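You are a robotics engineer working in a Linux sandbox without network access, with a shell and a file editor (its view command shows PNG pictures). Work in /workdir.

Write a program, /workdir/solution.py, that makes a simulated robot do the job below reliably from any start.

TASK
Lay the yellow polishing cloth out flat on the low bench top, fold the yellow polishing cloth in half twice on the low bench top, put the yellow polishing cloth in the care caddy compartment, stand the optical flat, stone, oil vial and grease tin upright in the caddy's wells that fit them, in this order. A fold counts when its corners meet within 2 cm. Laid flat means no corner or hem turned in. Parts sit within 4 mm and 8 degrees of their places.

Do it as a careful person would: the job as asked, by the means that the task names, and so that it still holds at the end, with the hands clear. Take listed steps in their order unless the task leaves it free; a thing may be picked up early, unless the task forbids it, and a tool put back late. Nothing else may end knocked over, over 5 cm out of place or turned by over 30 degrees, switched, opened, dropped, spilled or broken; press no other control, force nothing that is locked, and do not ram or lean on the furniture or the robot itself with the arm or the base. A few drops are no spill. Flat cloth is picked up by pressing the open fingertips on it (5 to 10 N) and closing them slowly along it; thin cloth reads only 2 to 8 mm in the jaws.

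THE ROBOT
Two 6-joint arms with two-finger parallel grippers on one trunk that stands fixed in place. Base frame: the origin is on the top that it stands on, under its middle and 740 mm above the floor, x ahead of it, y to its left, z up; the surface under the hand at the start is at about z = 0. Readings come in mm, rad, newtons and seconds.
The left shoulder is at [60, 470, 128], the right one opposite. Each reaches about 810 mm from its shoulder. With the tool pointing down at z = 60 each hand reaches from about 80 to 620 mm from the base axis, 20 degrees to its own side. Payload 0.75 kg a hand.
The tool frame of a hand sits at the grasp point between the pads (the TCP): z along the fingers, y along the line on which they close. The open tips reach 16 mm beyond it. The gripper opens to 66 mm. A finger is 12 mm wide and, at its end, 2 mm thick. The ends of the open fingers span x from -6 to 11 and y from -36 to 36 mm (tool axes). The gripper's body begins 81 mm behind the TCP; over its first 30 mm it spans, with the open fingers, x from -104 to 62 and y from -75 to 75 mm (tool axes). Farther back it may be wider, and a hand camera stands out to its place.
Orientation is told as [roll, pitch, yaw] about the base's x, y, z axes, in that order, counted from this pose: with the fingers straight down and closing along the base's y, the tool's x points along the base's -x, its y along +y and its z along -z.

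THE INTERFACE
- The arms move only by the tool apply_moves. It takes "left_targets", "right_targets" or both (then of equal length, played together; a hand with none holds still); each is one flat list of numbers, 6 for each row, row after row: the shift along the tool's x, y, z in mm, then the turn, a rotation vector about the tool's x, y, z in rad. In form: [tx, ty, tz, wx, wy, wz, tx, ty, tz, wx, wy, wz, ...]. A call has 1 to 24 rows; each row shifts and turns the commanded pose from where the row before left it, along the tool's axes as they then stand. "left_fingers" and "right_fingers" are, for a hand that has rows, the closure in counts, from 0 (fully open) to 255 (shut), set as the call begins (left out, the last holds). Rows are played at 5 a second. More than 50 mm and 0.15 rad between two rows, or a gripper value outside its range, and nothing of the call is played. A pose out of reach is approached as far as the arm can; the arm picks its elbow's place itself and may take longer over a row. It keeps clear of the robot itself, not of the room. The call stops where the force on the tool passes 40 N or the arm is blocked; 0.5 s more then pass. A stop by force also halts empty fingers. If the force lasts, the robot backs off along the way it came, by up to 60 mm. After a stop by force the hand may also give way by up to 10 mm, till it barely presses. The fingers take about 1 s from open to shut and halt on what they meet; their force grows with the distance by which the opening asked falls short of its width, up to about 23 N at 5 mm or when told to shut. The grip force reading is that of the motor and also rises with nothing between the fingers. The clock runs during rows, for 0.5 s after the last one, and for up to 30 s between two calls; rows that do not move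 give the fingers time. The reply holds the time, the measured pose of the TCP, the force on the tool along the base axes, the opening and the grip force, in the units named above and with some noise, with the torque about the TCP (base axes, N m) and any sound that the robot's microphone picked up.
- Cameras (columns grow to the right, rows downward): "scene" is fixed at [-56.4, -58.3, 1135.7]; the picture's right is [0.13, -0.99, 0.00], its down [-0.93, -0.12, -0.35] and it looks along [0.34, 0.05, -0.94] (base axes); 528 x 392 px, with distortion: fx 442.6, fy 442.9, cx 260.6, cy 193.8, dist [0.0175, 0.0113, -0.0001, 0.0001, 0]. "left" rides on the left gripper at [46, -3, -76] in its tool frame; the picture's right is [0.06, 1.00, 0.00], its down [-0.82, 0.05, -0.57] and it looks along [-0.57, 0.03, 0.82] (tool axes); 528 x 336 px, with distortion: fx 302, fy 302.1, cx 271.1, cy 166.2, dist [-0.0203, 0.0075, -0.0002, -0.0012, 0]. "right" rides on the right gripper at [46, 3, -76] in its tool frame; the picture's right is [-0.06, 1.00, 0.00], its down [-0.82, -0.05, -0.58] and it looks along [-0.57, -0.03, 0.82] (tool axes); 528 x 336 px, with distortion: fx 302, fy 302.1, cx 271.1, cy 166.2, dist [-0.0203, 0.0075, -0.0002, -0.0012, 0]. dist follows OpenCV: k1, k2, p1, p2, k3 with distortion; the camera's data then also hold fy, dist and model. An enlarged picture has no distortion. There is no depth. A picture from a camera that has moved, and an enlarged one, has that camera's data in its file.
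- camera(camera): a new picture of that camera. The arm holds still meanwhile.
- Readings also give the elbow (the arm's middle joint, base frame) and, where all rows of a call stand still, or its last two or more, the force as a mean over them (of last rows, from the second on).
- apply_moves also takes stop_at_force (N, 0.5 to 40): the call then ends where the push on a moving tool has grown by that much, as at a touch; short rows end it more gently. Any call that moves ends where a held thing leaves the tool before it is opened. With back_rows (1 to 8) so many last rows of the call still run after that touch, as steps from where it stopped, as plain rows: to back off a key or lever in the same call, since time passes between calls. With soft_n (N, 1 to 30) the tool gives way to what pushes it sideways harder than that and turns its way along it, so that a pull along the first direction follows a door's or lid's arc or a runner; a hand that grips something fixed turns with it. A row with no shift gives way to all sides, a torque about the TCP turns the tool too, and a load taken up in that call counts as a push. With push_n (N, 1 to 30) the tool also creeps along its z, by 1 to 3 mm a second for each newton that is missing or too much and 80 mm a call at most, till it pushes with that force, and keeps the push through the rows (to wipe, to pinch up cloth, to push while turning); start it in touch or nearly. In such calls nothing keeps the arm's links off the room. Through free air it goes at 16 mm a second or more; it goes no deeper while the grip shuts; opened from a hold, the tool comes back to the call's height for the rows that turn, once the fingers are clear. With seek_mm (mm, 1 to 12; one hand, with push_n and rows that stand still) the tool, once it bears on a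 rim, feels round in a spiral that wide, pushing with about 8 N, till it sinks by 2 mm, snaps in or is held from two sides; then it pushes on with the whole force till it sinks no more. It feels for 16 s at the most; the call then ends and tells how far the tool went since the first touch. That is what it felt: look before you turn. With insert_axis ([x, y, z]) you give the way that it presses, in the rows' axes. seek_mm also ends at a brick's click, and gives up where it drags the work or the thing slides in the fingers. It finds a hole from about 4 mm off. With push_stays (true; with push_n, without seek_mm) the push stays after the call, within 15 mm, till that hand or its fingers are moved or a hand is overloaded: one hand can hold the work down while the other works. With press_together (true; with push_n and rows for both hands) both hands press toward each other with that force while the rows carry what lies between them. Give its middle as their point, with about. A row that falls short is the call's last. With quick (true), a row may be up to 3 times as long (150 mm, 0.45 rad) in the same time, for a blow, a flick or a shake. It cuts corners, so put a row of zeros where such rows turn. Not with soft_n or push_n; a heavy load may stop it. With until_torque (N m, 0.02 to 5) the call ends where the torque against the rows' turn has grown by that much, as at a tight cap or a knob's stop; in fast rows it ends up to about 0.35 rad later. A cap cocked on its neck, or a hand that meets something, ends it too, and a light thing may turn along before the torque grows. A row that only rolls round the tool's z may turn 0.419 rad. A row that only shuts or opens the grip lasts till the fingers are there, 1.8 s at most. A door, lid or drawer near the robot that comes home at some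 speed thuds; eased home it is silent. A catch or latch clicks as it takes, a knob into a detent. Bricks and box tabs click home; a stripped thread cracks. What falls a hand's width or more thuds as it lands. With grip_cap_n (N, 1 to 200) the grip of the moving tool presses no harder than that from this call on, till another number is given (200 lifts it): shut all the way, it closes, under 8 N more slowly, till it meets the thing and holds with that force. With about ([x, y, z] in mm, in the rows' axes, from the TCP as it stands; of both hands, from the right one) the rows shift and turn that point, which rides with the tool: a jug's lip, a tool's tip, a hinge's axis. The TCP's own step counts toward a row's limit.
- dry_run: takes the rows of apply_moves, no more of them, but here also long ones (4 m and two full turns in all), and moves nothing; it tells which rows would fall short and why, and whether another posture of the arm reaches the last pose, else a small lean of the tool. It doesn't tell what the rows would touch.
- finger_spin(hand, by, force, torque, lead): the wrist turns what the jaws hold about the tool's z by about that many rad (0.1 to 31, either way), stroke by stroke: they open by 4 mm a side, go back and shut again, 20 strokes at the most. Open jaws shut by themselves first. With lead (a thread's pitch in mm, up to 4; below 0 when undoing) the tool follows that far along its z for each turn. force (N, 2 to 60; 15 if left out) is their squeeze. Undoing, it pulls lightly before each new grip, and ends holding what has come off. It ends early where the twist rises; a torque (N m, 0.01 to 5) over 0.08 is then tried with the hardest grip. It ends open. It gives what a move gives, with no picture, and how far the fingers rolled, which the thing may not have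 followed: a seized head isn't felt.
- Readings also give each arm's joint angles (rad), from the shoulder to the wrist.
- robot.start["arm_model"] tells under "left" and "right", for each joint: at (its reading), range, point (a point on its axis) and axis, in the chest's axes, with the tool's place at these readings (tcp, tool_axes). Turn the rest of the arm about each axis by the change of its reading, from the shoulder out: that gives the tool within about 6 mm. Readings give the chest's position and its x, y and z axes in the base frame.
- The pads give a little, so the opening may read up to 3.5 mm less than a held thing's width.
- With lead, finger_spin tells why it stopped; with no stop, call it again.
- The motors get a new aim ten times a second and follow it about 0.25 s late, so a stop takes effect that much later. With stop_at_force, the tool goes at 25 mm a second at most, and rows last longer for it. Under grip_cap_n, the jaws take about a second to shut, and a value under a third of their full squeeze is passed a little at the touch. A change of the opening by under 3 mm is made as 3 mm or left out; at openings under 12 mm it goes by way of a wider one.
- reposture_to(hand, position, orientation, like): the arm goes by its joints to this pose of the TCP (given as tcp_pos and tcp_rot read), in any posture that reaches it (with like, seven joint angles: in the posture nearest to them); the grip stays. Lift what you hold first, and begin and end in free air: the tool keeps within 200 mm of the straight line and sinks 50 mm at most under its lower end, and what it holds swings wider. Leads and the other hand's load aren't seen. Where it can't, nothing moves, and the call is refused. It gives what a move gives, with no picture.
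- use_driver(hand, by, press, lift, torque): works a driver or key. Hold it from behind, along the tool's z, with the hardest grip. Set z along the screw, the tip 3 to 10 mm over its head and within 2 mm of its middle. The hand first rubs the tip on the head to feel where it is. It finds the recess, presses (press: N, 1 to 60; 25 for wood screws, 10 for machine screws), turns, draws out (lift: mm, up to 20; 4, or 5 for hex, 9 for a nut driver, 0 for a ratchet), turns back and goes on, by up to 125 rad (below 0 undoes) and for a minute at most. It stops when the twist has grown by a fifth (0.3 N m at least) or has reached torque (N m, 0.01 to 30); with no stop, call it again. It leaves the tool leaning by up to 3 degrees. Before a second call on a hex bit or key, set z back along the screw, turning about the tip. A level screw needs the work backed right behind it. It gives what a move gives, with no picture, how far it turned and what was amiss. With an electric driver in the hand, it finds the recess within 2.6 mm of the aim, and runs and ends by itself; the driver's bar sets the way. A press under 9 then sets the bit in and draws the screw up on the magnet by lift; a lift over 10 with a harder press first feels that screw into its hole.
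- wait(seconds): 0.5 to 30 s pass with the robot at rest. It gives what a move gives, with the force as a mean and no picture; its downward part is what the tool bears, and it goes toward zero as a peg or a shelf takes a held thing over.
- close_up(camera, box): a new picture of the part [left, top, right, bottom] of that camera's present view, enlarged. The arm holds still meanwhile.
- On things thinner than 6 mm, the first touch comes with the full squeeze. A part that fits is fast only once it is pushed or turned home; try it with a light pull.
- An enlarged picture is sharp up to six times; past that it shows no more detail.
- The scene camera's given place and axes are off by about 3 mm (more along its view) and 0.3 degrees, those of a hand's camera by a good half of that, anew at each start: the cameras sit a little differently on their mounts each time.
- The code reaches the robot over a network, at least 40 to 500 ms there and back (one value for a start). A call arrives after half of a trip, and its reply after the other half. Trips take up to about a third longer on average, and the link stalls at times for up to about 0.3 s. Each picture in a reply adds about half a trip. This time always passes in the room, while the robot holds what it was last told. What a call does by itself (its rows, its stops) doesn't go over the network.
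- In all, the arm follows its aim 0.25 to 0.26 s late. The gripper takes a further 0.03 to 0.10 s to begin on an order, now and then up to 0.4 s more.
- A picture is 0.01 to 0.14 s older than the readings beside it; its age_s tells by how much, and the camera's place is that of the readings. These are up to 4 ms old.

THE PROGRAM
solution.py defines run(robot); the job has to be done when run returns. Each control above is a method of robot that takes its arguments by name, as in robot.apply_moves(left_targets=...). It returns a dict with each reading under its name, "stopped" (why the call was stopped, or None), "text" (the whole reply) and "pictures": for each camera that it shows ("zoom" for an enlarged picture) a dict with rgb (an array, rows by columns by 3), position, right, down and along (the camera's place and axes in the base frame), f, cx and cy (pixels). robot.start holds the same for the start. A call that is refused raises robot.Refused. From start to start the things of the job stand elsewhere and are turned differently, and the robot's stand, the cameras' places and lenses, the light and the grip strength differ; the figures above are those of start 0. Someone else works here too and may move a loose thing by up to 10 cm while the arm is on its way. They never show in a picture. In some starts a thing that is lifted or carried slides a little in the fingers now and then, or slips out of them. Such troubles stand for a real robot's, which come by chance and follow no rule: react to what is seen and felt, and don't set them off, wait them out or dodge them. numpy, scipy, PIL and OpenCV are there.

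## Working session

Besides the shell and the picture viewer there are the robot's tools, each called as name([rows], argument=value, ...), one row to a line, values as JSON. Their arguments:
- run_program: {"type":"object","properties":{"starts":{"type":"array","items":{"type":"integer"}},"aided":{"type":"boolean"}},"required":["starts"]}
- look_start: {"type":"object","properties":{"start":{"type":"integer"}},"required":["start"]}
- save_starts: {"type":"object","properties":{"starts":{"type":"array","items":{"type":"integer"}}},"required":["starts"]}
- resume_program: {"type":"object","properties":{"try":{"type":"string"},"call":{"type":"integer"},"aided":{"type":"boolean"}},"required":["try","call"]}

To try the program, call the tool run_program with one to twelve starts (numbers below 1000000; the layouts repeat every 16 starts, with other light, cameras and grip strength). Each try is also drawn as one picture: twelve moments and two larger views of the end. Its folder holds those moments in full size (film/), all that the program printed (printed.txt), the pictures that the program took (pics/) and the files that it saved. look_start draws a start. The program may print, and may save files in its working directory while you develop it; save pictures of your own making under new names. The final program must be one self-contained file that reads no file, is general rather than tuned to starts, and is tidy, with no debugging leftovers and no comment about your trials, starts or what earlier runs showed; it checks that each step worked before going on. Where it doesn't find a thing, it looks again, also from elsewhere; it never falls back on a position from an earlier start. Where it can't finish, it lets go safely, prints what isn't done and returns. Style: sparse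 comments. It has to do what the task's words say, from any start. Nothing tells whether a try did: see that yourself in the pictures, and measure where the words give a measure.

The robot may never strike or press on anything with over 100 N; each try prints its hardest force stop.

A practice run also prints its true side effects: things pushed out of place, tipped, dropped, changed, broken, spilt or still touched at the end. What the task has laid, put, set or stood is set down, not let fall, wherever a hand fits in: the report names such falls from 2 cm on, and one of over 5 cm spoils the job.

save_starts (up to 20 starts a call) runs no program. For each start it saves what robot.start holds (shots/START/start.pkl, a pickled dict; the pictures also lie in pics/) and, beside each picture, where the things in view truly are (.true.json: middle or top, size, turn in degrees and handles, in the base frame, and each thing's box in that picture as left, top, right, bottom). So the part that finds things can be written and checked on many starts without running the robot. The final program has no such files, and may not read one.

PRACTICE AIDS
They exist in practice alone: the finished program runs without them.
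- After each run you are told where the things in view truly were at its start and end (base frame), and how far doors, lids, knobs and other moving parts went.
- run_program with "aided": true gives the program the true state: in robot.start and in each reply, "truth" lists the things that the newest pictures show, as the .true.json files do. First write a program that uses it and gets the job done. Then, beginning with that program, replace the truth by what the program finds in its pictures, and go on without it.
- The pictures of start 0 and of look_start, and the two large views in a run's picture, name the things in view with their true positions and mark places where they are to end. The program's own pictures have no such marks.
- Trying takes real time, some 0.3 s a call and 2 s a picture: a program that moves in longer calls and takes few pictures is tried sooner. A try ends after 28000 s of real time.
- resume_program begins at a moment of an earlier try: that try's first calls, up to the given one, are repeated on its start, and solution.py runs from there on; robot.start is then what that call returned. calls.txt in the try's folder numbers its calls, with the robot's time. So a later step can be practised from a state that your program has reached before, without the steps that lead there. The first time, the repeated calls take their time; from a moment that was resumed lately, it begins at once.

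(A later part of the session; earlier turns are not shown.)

run_program(starts=[0,1,2,3,4,6,10,12], aided=true)

```text
start 0: the program ran to its end; ended at 267 s after 117 calls; force stops 0; side effects: none; picture: runs/009_start0/film.png
truly, at the start (base frame, mm): yellow polishing cloth middle [420.0, 336.0, 20.0], its own corners [[476.0, 338.0, 1.0], [420.0, 444.0, 16.0], [404.0, 343.0, 84.0], [357.0, 239.0, 1.0]], 24% lying open; low bench top top [230.0, -200.0, 0.0], turned 90.0 degrees; care caddy compartment top [417.0, -125.0, 5.0], turned 161.0 degrees; wooden care caddy middle [405.0, -158.0, 11.0], turned 161.0 degrees; round optical flat middle [302.0, 496.0, 34.0], turned -50.0 degrees; red deburring stone middle [232.0, 338.0, 35.0], turned 44.0 degrees; small oil vial middle [245.0, 252.0, 54.0], turned 174.0 degrees; small grease tin middle [267.0, 402.0, 36.0], turned 88.0 degrees; grey care kit board middle [266.0, 375.0, 9.0], turned 88.0 degrees
truly, at the end (base frame, mm): yellow polishing cloth middle [270.0, 30.0, 3.0], its own corners [[169.0, -155.0, 4.0], [236.0, 147.0, 1.0], [375.0, 218.0, 3.0], [441.0, -90.0, 1.0]], 80% lying open; low bench top top [230.0, -200.0, 0.0], turned 90.0 degrees; care caddy compartment top [417.0, -425.0, 5.0], turned 161.0 degrees; wooden care caddy middle [405.0, -458.0, 11.0], turned 161.0 degrees; round optical flat middle [302.0, 496.0, 34.0], turned -50.0 degrees; red deburring stone middle [232.0, 338.0, 35.0], turned 44.0 degrees; small oil vial middle [245.0, 252.0, 54.0], turned 174.0 degrees; small grease tin middle [267.0, 402.0, 36.0], turned 88.0 degrees; grey care kit board middle [266.0, 375.0, 9.0], turned 88.0 degrees

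start 1: the program ran to its end; ended at 306 s after 126 calls; force stops 0; side effects: none; picture: runs/009_start1/film.png
truly, at the start (base frame, mm): yellow polishing cloth middle [495.0, 391.0, 22.0], its own corners [[538.0, 412.0, 1.0], [456.0, 480.0, 1.0], [553.0, 392.0, 1.0], [508.0, 238.0, 1.0]], 21% lying open; low bench top top [230.0, -200.0, 0.0], turned 90.0 degrees; care caddy compartment top [440.0, -223.0, 5.0], turned 6.0 degrees; wooden care caddy middle [436.0, -189.0, 11.0], turned 6.0 degrees; round optical flat middle [223.0, 482.0, 34.0], turned -4.0 degrees; red deburring stone middle [230.0, 322.0, 35.0], turned -124.0 degrees; small oil vial middle [331.0, 261.0, 14.0], turned -89.0 degrees; small grease tin middle [342.0, 400.0, 18.0], turned -89.0 degrees; grey care kit board middle [256.0, 375.0, 9.0], turned 89.0 degrees
truly, at the end (base frame, mm): yellow polishing cloth middle [411.0, -5.0, 8.0], its own corners [[260.0, -29.0, 4.0], [506.0, -179.0, 11.0], [285.0, 12.0, 1.0], [434.0, 127.0, 1.0]], 47% lying open; low bench top top [230.0, -200.0, 0.0], turned 90.0 degrees; care caddy compartment top [411.0, -488.0, 5.0], turned 7.0 degrees; wooden care caddy middle [407.0, -453.0, 11.0], turned 7.0 degrees; round optical flat middle [223.0, 482.0, 34.0], turned -4.0 degrees; red deburring stone middle [230.0, 322.0, 35.0], turned -124.0 degrees; small oil vial middle [344.0, -131.0, 14.0], turned 88.0 degrees; small grease tin middle [342.0, 400.0, 18.0], turned -89.0 degrees; grey care kit board middle [256.0, 375.0, 9.0], turned 89.0 degrees

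start 2: the program ran to its end; ended at 233 s after 116 calls; force stops 0; side effects: none; picture: runs/009_start2/film.png
truly, at the start (base frame, mm): yellow polishing cloth middle [489.0, 368.0, 22.0], its own corners [[537.0, 363.0, 1.0], [501.0, 458.0, 1.0], [549.0, 340.0, 11.0], [413.0, 237.0, 1.0]], 22% lying open; low bench top top [230.0, -200.0, 0.0], turned 90.0 degrees; care caddy compartment top [429.0, -220.0, 5.0], turned 142.0 degrees; wooden care caddy middle [408.0, -248.0, 11.0], turned 142.0 degrees; round optical flat middle [235.0, 467.0, 34.0], turned -59.0 degrees; red deburring stone middle [230.0, 386.0, 35.0], turned 106.0 degrees; small oil vial middle [335.0, 214.0, 14.0], turned -165.0 degrees; small grease tin middle [298.0, 402.0, 36.0], turned 79.0 degrees; grey care kit board middle [265.0, 370.0, 9.0], turned 100.0 degrees
truly, at the end (base frame, mm): yellow polishing cloth middle [199.0, 16.0, 9.0], its own corners [[138.0, 61.0, 2.0], [281.0, 44.0, 19.0], [184.0, -142.0, 12.0], [307.0, -29.0, 1.0]], 44% lying open; low bench top top [230.0, -200.0, 0.0], turned 90.0 degrees; care caddy compartment top [430.0, -460.0, 5.0], turned 139.0 degrees; wooden care caddy middle [407.0, -486.0, 11.0], turned 139.0 degrees; round optical flat middle [235.0, 467.0, 34.0], turned -59.0 degrees; red deburring stone middle [230.0, 386.0, 35.0], turned 106.0 degrees; small oil vial middle [333.0, 214.0, 14.0], turned -165.0 degrees; small grease tin middle [298.0, 402.0, 36.0], turned 79.0 degrees; grey care kit board middle [265.0, 370.0, 9.0], turned 100.0 degrees

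start 3: the program ran to its end; ended at 276 s after 133 calls; force stops 0; side effects: none; picture: runs/009_start3/film.png
truly, at the start (base frame, mm): yellow polishing cloth middle [539.0, 371.0, 20.0], its own corners [[598.0, 403.0, 3.0], [514.0, 431.0, 1.0], [492.0, 428.0, 34.0], [562.0, 249.0, 1.0]], 24% lying open; low bench top top [280.0, -200.0, 0.0], turned 90.0 degrees; care caddy compartment top [460.0, -242.0, 5.0], turned 10.0 degrees; wooden care caddy middle [454.0, -208.0, 11.0], turned 10.0 degrees; round optical flat middle [344.0, 466.0, 34.0], turned 7.0 degrees; red deburring stone middle [331.0, 397.0, 35.0], turned 177.0 degrees; small oil vial middle [162.0, 305.0, 14.0], turned 67.0 degrees; small grease tin middle [323.0, 237.0, 18.0], turned -112.0 degrees; grey care kit board middle [288.0, 359.0, 9.0], turned 68.0 degrees
truly, at the end (base frame, mm): yellow polishing cloth middle [410.0, 16.0, 6.0], its own corners [[484.0, -154.0, 1.0], [490.0, 145.0, 12.0], [291.0, 192.0, 1.0], [258.0, -112.0, 21.0]], 77% lying open; low bench top top [280.0, -200.0, 0.0], turned 90.0 degrees; care caddy compartment top [419.0, -479.0, 5.0], turned 11.0 degrees; wooden care caddy middle [412.0, -445.0, 11.0], turned 11.0 degrees; round optical flat middle [344.0, 466.0, 34.0], turned 7.0 degrees; red deburring stone middle [331.0, 397.0, 35.0], turned 177.0 degrees; small oil vial middle [162.0, 305.0, 14.0], turned 67.0 degrees; small grease tin middle [317.0, 224.0, 18.0], turned -112.0 degrees; grey care kit board middle [288.0, 359.0, 9.0], turned 68.0 degrees

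start 4: the program ran to its end; ended at 265 s after 119 calls; force stops 0; side effects: none; picture: runs/009_start4/film.png
truly, at the start (base frame, mm): yellow polishing cloth middle [447.0, 386.0, 19.0], its own corners [[493.0, 380.0, 1.0], [451.0, 470.0, 1.0], [510.0, 340.0, 1.0], [386.0, 249.0, 1.0]], 22% lying open; low bench top top [180.0, -150.0, 0.0], turned 90.0 degrees; care caddy compartment top [344.0, -243.0, 5.0], turned -13.0 degrees; wooden care caddy middle [352.0, -209.0, 11.0], turned -13.0 degrees; round optical flat middle [231.0, 529.0, 22.0], turned -2.0 degrees; red deburring stone middle [124.0, 329.0, 17.0], turned 177.0 degrees; small oil vial middle [206.0, 187.0, 14.0], turned 173.0 degrees; small grease tin middle [226.0, 366.0, 36.0], turned 158.0 degrees; grey care kit board middle [194.0, 357.0, 9.0], turned 81.0 degrees
truly, at the end (base frame, mm): yellow polishing cloth middle [209.0, -25.0, 21.0], its own corners [[273.0, -22.0, 2.0], [93.0, -9.0, 6.0], [210.0, 4.0, 2.0], [239.0, -67.0, 1.0]], 22% lying open; low bench top top [180.0, -150.0, 0.0], turned 90.0 degrees; care caddy compartment top [374.0, -520.0, 5.0], turned -13.0 degrees; wooden care caddy middle [382.0, -486.0, 11.0], turned -13.0 degrees; round optical flat middle [231.0, 529.0, 22.0], turned -2.0 degrees; red deburring stone middle [124.0, 329.0, 17.0], turned 177.0 degrees; small oil vial middle [206.0, 187.0, 14.0], turned 173.0 degrees; small grease tin middle [226.0, 366.0, 36.0], turned 158.0 degrees; grey care kit board middle [194.0, 357.0, 9.0], turned 81.0 degrees

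start 6: the program crashed; ended at 62 s after 32 calls; force stops 0; side effects: none; picture: runs/009_start6/film.png
truly, at the start (base frame, mm): yellow polishing cloth middle [459.0, 325.0, 19.0], its own corners [[507.0, 325.0, 1.0], [454.0, 419.0, 1.0], [518.0, 327.0, 14.0], [424.0, 189.0, 1.0]], 21% lying open; low bench top top [230.0, -200.0, 0.0], turned 90.0 degrees; care caddy compartment top [388.0, -300.0, 5.0], turned -84.0 degrees; wooden care caddy middle [423.0, -296.0, 11.0], turned -84.0 degrees; round optical flat middle [293.0, 235.0, 34.0], turned 90.0 degrees; red deburring stone middle [229.0, 221.0, 35.0], turned -28.0 degrees; small oil vial middle [217.0, 145.0, 14.0], turned -70.0 degrees; small grease tin middle [269.0, 310.0, 36.0], turned 144.0 degrees; grey care kit board middle [251.0, 276.0, 9.0], turned 110.0 degrees
truly, at the end (base frame, mm): yellow polishing cloth middle [459.0, 325.0, 19.0], its own corners [[507.0, 325.0, 1.0], [454.0, 419.0, 1.0], [518.0, 327.0, 14.0], [424.0, 189.0, 1.0]], 21% lying open; low bench top top [230.0, -200.0, 0.0], turned 90.0 degrees; care caddy compartment top [388.0, -300.0, 5.0], turned -84.0 degrees; wooden care caddy middle [423.0, -296.0, 11.0], turned -84.0 degrees; round optical flat middle [293.0, 235.0, 34.0], turned 90.0 degrees; red deburring stone middle [229.0, 221.0, 35.0], turned -28.0 degrees; small oil vial middle [217.0, 145.0, 14.0], turned -70.0 degrees; small grease tin middle [269.0, 310.0, 36.0], turned 144.0 degrees
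Traceback (most recent call last):
  File "solution.py", line 1044, in run
    y=true_left_limit(rig)
  File "solution.py", line 1033, in true_left_limit
    T = truth(rig); b = T['board']
                        ~^^^^^^^^^
KeyError: 'board'

start 10: the program ran to its end; ended at 329 s after 151 calls; force stops 0; side effects: none; picture: runs/009_start10/film.png
truly, at the start (base frame, mm): yellow polishing cloth middle [547.0, 367.0, 21.0], its own corners [[584.0, 370.0, 1.0], [526.0, 456.0, 1.0], [608.0, 385.0, 8.0], [496.0, 216.0, 1.0]], 21% lying open; low bench top top [230.0, -200.0, 0.0], turned 90.0 degrees; care caddy compartment top [353.0, -81.0, 5.0], turned -148.0 degrees; wooden care caddy middle [372.0, -111.0, 11.0], turned -148.0 degrees; round optical flat middle [296.0, 234.0, 34.0], turned 40.0 degrees; red deburring stone middle [199.0, 304.0, 9.0], turned -63.0 degrees; small oil vial middle [297.0, 400.0, 54.0], turned 77.0 degrees; small grease tin middle [234.0, 376.0, 36.0], turned 35.0 degrees; grey care kit board middle [272.0, 359.0, 9.0], turned 91.0 degrees
truly, at the end (base frame, mm): yellow polishing cloth middle [445.0, 40.0, 8.0], its own corners [[338.0, 161.0, 1.0], [416.0, 66.0, 5.0], [494.0, -172.0, 1.0], [456.0, 69.0, 9.0]], 35% lying open; low bench top top [230.0, -200.0, 0.0], turned 90.0 degrees; care caddy compartment top [351.0, -445.0, 5.0], turned -144.0 degrees; wooden care caddy middle [371.0, -473.0, 11.0], turned -144.0 degrees; round optical flat middle [296.0, 234.0, 34.0], turned 40.0 degrees; red deburring stone middle [199.0, 304.0, 9.0], turned -63.0 degrees; small oil vial middle [297.0, 400.0, 54.0], turned 77.0 degrees; small grease tin middle [234.0, 376.0, 36.0], turned 35.0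 degrees; grey care kit board middle [272.0, 359.0, 9.0], turned 91.0 degrees

start 12: the program crashed; ended at 53 s after 32 calls; force stops 0; side effects: none; picture: runs/009_start12/film.png
truly, at the start (base frame, mm): yellow polishing cloth middle [537.0, 314.0, 21.0], its own corners [[583.0, 315.0, 1.0], [539.0, 408.0, 1.0], [586.0, 314.0, 78.0], [463.0, 174.0, 1.0]], 22% lying open; low bench top top [280.0, -200.0, 0.0], turned 90.0 degrees; care caddy compartment top [452.0, -345.0, 5.0], turned 11.0 degrees; wooden care caddy middle [445.0, -310.0, 11.0], turned 11.0 degrees; round optical flat middle [390.0, 338.0, 22.0], turned -69.0 degrees; red deburring stone middle [284.0, 301.0, 35.0], turned 160.0 degrees; small oil vial middle [398.0, 271.0, 14.0], turned -76.0 degrees; small grease tin middle [293.0, 377.0, 36.0], turned 104.0 degrees; grey care kit board middle [300.0, 350.0, 9.0], turned 104.0 degrees
truly, at the end (base frame, mm): yellow polishing cloth middle [537.0, 314.0, 21.0], its own corners [[583.0, 315.0, 1.0], [539.0, 408.0, 1.0], [586.0, 314.0, 78.0], [463.0, 174.0, 1.0]], 22% lying open; low bench top top [280.0, -200.0, 0.0], turned 90.0 degrees; care caddy compartment top [452.0, -345.0, 5.0], turned 11.0 degrees; wooden care caddy middle [445.0, -310.0, 11.0], turned 11.0 degrees; round optical flat middle [390.0, 338.0, 22.0], turned -69.0 degrees; red deburring stone middle [284.0, 301.0, 35.0], turned 160.0 degrees; small oil vial middle [398.0, 271.0, 14.0], turned -76.0 degrees; small grease tin middle [293.0, 377.0, 36.0], turned 104.0 degrees
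Traceback (most recent call last):
  File "solution.py", line 1044, in run
    y=true_left_limit(rig)
  File "solution.py", line 1033, in true_left_limit
    T = truth(rig); b = T['board']
                        ~^^^^^^^^^
KeyError: 'board'
```

```bash
cd /workdir/runs; cat 009_start0/log.txt; tail -qn2 009*/log.txt
```

```text
tiles 12
left True [ 2.5 -5.7 -2. ] 0.9
left True [-0.8 -0.6 -0.1] 0.9
left True [ 0.3 -0.6  0.2] 0.7
right True [-7.9  3.3  0.3] 0.9
right True [ 1.5 -1.8 -0.6] 0.9
right True [ 0.5 -0.1  0.1] 0.7
caddy [ 403.7 -161.9] 160.36091644823944 0.8682795698924731
tow right [-86.6 142.7  28. ] [-1.3 -0.8] 0.8524590163934426
  grip 14.6 14.699999999999989 [-0.7  0.  -0.8]
  towed None [ 4.   8.9 -0.8] [-4.9  4.7  5.3] 14.4
caddy [ 402.8 -462.2] 160.52964569800722 0.7741935483870968
limit 170 wall 88.02650284767151
c0 [[476, 338, 1], [420, 444, 16], [404, 343, 84], [357, 239, 1]] sides [120.8 122.8 141.1 154.8] 0.24 top 84.0
c0 area 24462 t 73.9 call 46
 single left [391.8 196.2] 1.688403393457293
  pinch [('left', array([ 1.8, -3.3,  1.1]), 3.6)]
  lifted None [('left', np.float64(18.153993395419263), 3.6)]
c1 [[380, 173, 22], [305, 196, 1], [428, 240, 18], [443, 363, 5]] sides [ 81.2 131.7 124.6 200.9] 0.3 top 54.0
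c1 area 27088 t 109.9 call 59
 single left [470.2 212.4] 1.6581512881021503
  pinch [('left', array([ 3. , -0. ,  0.9]), 2.4)]
  lifted None [('left', np.float64(15.149768022834154), 2.4)]
c2 [[411, 324, 7], [441, 213, 3], [333, 189, 2], [437, 228, 1]] sides [115.1 110.6 111.1  99.6] 0.32 top 43.0
c2 area 30302 t 142.6 call 71
 single left [311.1 224.8] 1.589002151454558
  pinch [('left', array([ 0.2, -5.4,  1. ]), 4.0)]
  lifted None [('left', np.float64(20.88350551702805), 3.6)]
c3 [[325, 189, 1], [420, 175, 26], [440, 383, 26], [370, 135, 23]] sides [ 99.2 209.  257.7  73.7] 0.32 top 46.0
c3 area 30790 t 178.2 call 83
 pair 0.11 [459.3 115.7] [479.8 412.2] 297 False True
  pinch [('left', array([ 4.2, -0.6,  0.5]), 2.2), ('right', array([ 4. , 15.9,  5.3]), 6.0)]
  lifted None [('left', np.float64(18.65841885656915), 2.2), ('right', np.float64(5.250333841324247), 5.4)]
  up 258.435775985006 263.435775985006 261.4173355264271 [-2.1  5.1 -6.8] [ 0.4  1.6 -2.8]
  wide 266.69010781080357 [-2.5  5.  -7. ] [-1.6 -3.4 -3.8]
c4 [[304, -163, 1], [396, 121, 2], [440, 169, 25], [418, -126, 6]] sides [298.5  69.1 296.4 120. ] 0.5 top 38.0
c4 area 48528 t 222.2 call 99
 pair 1.03 [ 303.4 -165.6] [354.3 135.7] 306 False True
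  pinch [('left', array([ 1.7, -2.5,  0.8]), 2.4), ('right', array([0.5, 2.6, 0.2]), 2.8)]
  lifted None [('left', np.float64(14.94172099417539), 2.4), ('right', np.float64(18.55072333405039), 2.6)]
  up 277.6292415223705 282.6292415223705 281.58686704405153 [ 0.2 -0.3 -1.9] [4.9 5.9 4.9]
  wide 284.4349288661763 [ 2.4 -1.6  0. ] [-1.6 -1.1 -3.2]
c5 [[169, -155, 4], [236, 147, 1], [375, 218, 3], [441, -90, 1]] sides [309.4 156.1 315.  279.7] 0.8 top 18.0
c5 area 77887 t 266.4 call 117
wall 557.0663576126099
c5 area 77887 t 266.4 call 117
wall 557.0663576126099
c5 area 46226 t 304.7 call 126
wall 566.7642006874084
c5 area 32080 t 328.3 call 151
wall 636.8810749053955
right True [-0.6 -0.5 -0.4] 0.7
caddy [ 442.6 -312.5] 10.556323934361227 0.6397849462365591
FAILED the left hand did not get to its place (None)
wall 494.69538140296936
c5 area 76927 t 275.7 call 133
wall 562.3302781581879
c5 area 21538 t 264.3 call 119
wall 566.4925482273102
right True [-1.5 -0.7 -0.5] 0.7
caddy [ 418.3 -302.3] -83.31930794629105 0.6102150537634409
```

```bash
cd /workdir && wc -l src/*.py exp/*.py && cat src/00_base.py
```

```text
  266 src/00_base.py
  204 src/10_rig.py
  238 src/20_see.py
  104 src/30_job.py
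  164 src/40_cloth.py
   58 exp/dbg.py
   38 exp/e2.py
   31 exp/e3.py
   29 exp/e4.py
   21 exp/e5.py
   19 exp/e6.py
   18 exp/e7.py
 1190 total
import math

import cv2
import numpy as np
from scipy import ndimage, optimize
from scipy.spatial.transform import Rotation

HANDS = ("left", "right")
UP = np.array([0.0, 0.0, 1.0])
DOWN_AXES = np.diag([-1.0, 1.0, -1.0])
FULL_OPEN = 66.0
FINGER_END = np.array([2.5, 0.0, 16.0])


class Failed(Exception):
    pass


# ---------------------------------------------------------------- geometry

def vec(*a):
    return np.array(a, float)


def norm(v):
    return float(np.linalg.norm(v))


def unit(v):
    return np.asarray(v, float) / max(norm(v), 1e-9)


def at(p, z):
    return vec(p[0], p[1], z)


def heading(a):
    return vec(math.cos(a), math.sin(a), 0.0)


def bearing(v):
    return math.atan2(v[1], v[0])


def wrap(a, period=2 * math.pi):
    return (a + period / 2) % period - period / 2


def turn(v):
    return cv2.Rodrigues(np.asarray(v, float))[0]


def turn_of(R):
    return Rotation.from_matrix(R).as_rotvec()


def pose(p, R):
    T = np.eye(4)
    T[:3, :3], T[:3, 3] = R, p
    return T


def inv(T):
    return pose(-T[:3, :3].T @ T[:3, 3], T[:3, :3].T)


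def apply(T, P):
    return np.asarray(P, float) @ T[:3, :3].T + T[:3, 3]


def shifted(T, d):
    return pose(T[:3, 3] + d, T[:3, :3])


def pointing_down(yaw=0.0, lean=(0.0, 0.0)):
    """Tool axes turned by yaw, the fingers then leaning toward the level vector lean (rad)."""
    return turn([lean[1], -lean[0], 0.0]) @ turn([0.0, 0.0, yaw]) @ DOWN_AXES


def between(A, B, s):
    w = turn_of(A[:3, :3].T @ B[:3, :3])
    return pose(A[:3, 3] + s * (B[:3, 3] - A[:3, 3]), A[:3, :3] @ turn(s * w))


# ---------------------------------------------------------------- cameras

class View:
    def __init__(self, pic):
        self.rgb = np.ascontiguousarray(pic["rgb"])
        self.h, self.w = self.rgb.shape[:2]
        self.K = np.array([[pic["f"], 0, pic["cx"]], [0, pic.get("fy", pic["f"]), pic["cy"]], [0, 0, 1.0]])
        if pic.get("dist") is not None:
            self.rgb = cv2.undistort(self.rgb, self.K, np.asarray(pic["dist"], float))
        u, _, v = np.linalg.svd(np.column_stack([pic["right"], pic["down"], pic["along"]]))
        self.T = pose(pic["position"], u @ v)

    @property
    def eye(self):
        return self.T[:3, 3]

    def project(self, P):
        c = (np.asarray(P, float) - self.eye) @ self.T[:3, :3]
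        return (c / np.maximum(c[..., 2:], 1e-3) @ self.K.T)[..., :2]

    def rays(self, uv):
        uv = np.asarray(uv, float)
        return np.concatenate([uv, np.ones(uv.shape[:-1] + (1,))], -1) @ np.linalg.inv(self.K).T @ self.T[:3, :3].T

    def on_level(self, uv, z=0.0):
        d = self.rays(uv)
        return self.eye + d * ((z - self.eye[2]) / np.minimum(d[..., 2:], -1e-3))

    def homography(self, z=0.0):
        R = self.T[:3, :3].T
        return self.K @ np.column_stack([R[:, 0], R[:, 1], R @ (z * UP - self.eye)])


class Grid:
    """A top view: rows run along x, columns along y."""

    def __init__(self, lo, hi, cell=1.0):
        self.lo, self.cell = np.array(lo[:2], float), cell
        self.shape = tuple(int(n) for n in np.ceil((np.array(hi[:2]) - self.lo) / cell))
        self.A = np.array([[0, cell, self.lo[0]], [cell, 0, self.lo[1]], [0, 0, 1.0]])

    def to_world(self, cr):
        return np.asarray(cr, float)[..., ::-1] * self.cell + self.lo

    def to_cell(self, P):
        return ((np.asarray(P, float)[..., :2] - self.lo) / self.cell)[..., ::-1]

    def points(self):
        return self.to_world(np.stack(np.meshgrid(np.arange(self.shape[1]), np.arange(self.shape[0])), -1))

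    def warp(self, view, image, z=0.0):
        return cv2.warpPerspective(image, view.homography(z) @ self.A, self.shape[::-1],
                                   flags=cv2.INTER_LINEAR | cv2.WARP_INVERSE_MAP)

    def sample(self, image, P, outside=0.0):
        cr = self.to_cell(P)
        return ndimage.map_coordinates(image, [cr[..., 1], cr[..., 0]], order=1, cval=outside, output=float)

    def fill(self, polygon, image=None):
        image = np.zeros(self.shape, np.uint8) if image is None else image
        return cv2.fillPoly(image, [np.round(self.to_cell(polygon) * 8).astype(np.int32)], 1, shift=3)


def disc(radius):
    n = 2 * int(round(radius)) + 1
    return cv2.getStructuringElement(cv2.MORPH_ELLIPSE, (n, n))


class Speckles:
    """The bench top's grain as the scene camera sees it; a hand camera finds its place on it."""

    def __init__(self, views, grid):
        self.grid = grid
        self.map, self.known = np.zeros(grid.shape, np.float32), np.zeros(grid.shape, bool)
        for view in views:
            grain, ok = self.grain(view, grid, view.rgb)
            self.map[ok] = grain[ok]
            self.known |= ok

    @staticmethod
    def grain(view, grid, rgb):
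        top = grid.warp(view, rgb).astype(np.float32)
        grey = top.mean(2) + 1
        if not (grey > 5).any():
            return np.zeros(grid.shape, np.float32), np.zeros(grid.shape, bool)
        ok = (grey > 0.55 * np.percentile(grey[grey > 5], 85)) & (np.ptp(top, axis=2) < 0.3 * grey)
        d = np.dstack([grid.points() - view.eye[:2], np.full(grid.shape, -view.eye[2])])
        ok &= (d @ view.T[:3, 2] > 10) & ((d * d).sum(2) < 2.2 * view.eye[2] * view.K[0, 0])
        ok = cv2.erode(ok.astype(np.uint8), np.ones((13, 13), np.uint8)) > 0
        level = np.log(grey)
        fine = cv2.GaussianBlur(level, (0, 0), 0.9) - cv2.GaussianBlur(level, (0, 0), 2.5)
        return np.clip(fine, -0.06, 0.06) * ok, ok

    def matches(self, view, reach, half=18):
        """Rows of (x, y as the view places a patch; x, y where it lies on the map)."""
        c = self.grid.to_cell(view.on_level([view.w / 2, view.h / 4]))[::-1].round().astype(int)
        lo, hi = np.maximum(c - 260, 0), np.minimum(c + 260, self.grid.shape)
        if (hi - lo).min() < 2 * (half + reach) + 2:
            return np.zeros((0, 4))
        part = np.s_[lo[0]:hi[0], lo[1]:hi[1]]
        grid = Grid(self.grid.lo + lo, self.grid.lo + hi - 0.5)
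        grain, ok = self.grain(view, grid, cv2.GaussianBlur(view.rgb, (0, 0), 0.8))
        ground, span = self.map[part], half + reach
        cover = cv2.blur((ok & self.known[part]).astype(np.float32), (2 * half, 2 * half))
        found = []
        for r, c in np.argwhere(cover[span:-span:12, span:-span:12] > 0.6) * 12 + span:
            s = cv2.matchTemplate(ground[r - span:r + span, c - span:c + span],
                                  grain[r - half:r + half, c - half:c + half], cv2.TM_CCOEFF_NORMED)
            _, best, _, (j, i) = cv2.minMaxLoc(s)
            if best > 0.45 and 0 < i < 2 * reach and 0 < j < 2 * reach:
                peak = lambda a, b: 0.5 * (a - b) / (a - 2 * best + b - 1e-9)
                move = vec(j - reach + peak(s[i, j - 1], s[i, j + 1]), i - reach + peak(s[i - 1, j], s[i + 1, j]))
                found.append([*grid.to_world([c, r]), *grid.to_world(move + [c, r])])
        return np.array(found).reshape(-1, 4)


# ---------------------------------------------------------------- arms

class Arm:
    """Kinematics, and a fitted model of where the hand truly is when it reads a pose."""
    JOINTS = [0, 1, 3, 4, 5, 6]
    SPREAD = np.r_[0.01, 0.01, 0.01, 0.04, 0.04, 0.04, [3.0] * 3, [0.005] * 3, [1.5] * 3, [0.004] * 3]

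    def __init__(self, model, chest):
        pick = lambda key: np.array([model[key][j] for j in self.JOINTS], float)
        q, points = pick("at"), pick("point") + chest
        self.limits, self.side, self.shoulder = pick("range"), pick("axis")[0][2], points[1]
        upper = points[2] - self.shoulder
        self.upper, self.fore = norm(upper), norm(points[4] - points[2])
        self.hand = norm(model["tcp"] + chest - points[4])
        self.crook = math.atan2(upper @ heading(self.side * q[0]), upper[2]) - q[1]
        self.fit, self.doubt = np.zeros(len(self.SPREAD)), np.eye(len(self.SPREAD))

    def inverse(self, T):
        """Joint angles (elbow up, wrist bent down), and their axes and places."""
        wrist = T[:3, 3] - self.hand * T[:3, 2]
        w = wrist - self.shoulder
        d = np.clip(norm(w), 60.0, self.upper + self.fore - 0.01)
        swing = bearing(w)
        lift = math.atan2(math.hypot(w[0], w[1]), w[2])
        lift -= math.acos((self.upper ** 2 + d * d - self.fore ** 2) / (2 * self.upper * d))
        bend = math.pi - math.acos((self.upper ** 2 + self.fore ** 2 - d * d) / (2 * self.upper * self.fore))
        F = turn([0, 0, swing]) @ turn([0, lift + bend, 0])
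        M = F.T @ T[:3, :3]
        roll, twist = math.atan2(M[1, 2], M[0, 2]), math.atan2(M[2, 1], -M[2, 0])
        pitch = math.acos(max(-1.0, min(1.0, M[2, 2])))
        q = vec(self.side * swing, lift - self.crook, bend + self.crook, self.side * roll, pitch, self.side * twist)
        axes = np.array([UP, F[:, 1], F[:, 1], F[:, 2], F @ heading(roll + math.pi / 2), T[:3, 2]])
        return q, axes, np.array([self.shoulder, self.shoulder, wrist - self.fore * F[:, 2], wrist, wrist, wrist])

    def margin(self, T):
        """How far (rad) a pose is from joint ends, a stretched elbow and a straight wrist."""
        q = self.inverse(T)[0]
        ends = min(np.min(q - self.limits[:, 0]), np.min(self.limits[:, 1] - q))
        return float(min(ends - 0.05, q[2] - self.crook - 0.35, q[4] - 0.2, 2.0 - abs(q[3]), 1.9 - abs(q[0])))

    def sensitivity(self, T):
        _, axes, points = self.inverse(T)
        p, R, E, O = T[:3, 3], T[:3, :3], np.eye(3), np.zeros((3, 3))
        return np.block([[np.cross(axes, p - points).T, E, np.cross(E, p).T, R, O], [axes.T, O, E, O, R]]) * self.SPREAD

    def true(self, T, sign=1.0):
        e = sign * self.sensitivity(T) @ self.fit
        return pose(T[:3, 3] + e[:3], turn(e[3:]) @ T[:3, :3])

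    def read(self, T):
        guess = self.true(T, -1.0)
        return guess @ inv(self.true(guess)) @ T

    def learn(self, T, error, spread):
        J = self.sensitivity(T)
        S = J @ self.doubt @ J.T + spread + np.diag([0.5 ** 2] * 3 + [0.002 ** 2] * 3)
        miss = error - J @ self.fit
        if miss @ np.linalg.solve(S, miss) > 60:
            return False
        gain = self.doubt @ J.T @ np.linalg.inv(S)
        self.fit, self.doubt = self.fit + gain @ miss, self.doubt - gain @ J @ self.doubt
        return True

    def uncertainty(self, T):
        J = self.sensitivity(T)[:3]
        return math.sqrt(np.trace(J @ self.doubt @ J.T))
```

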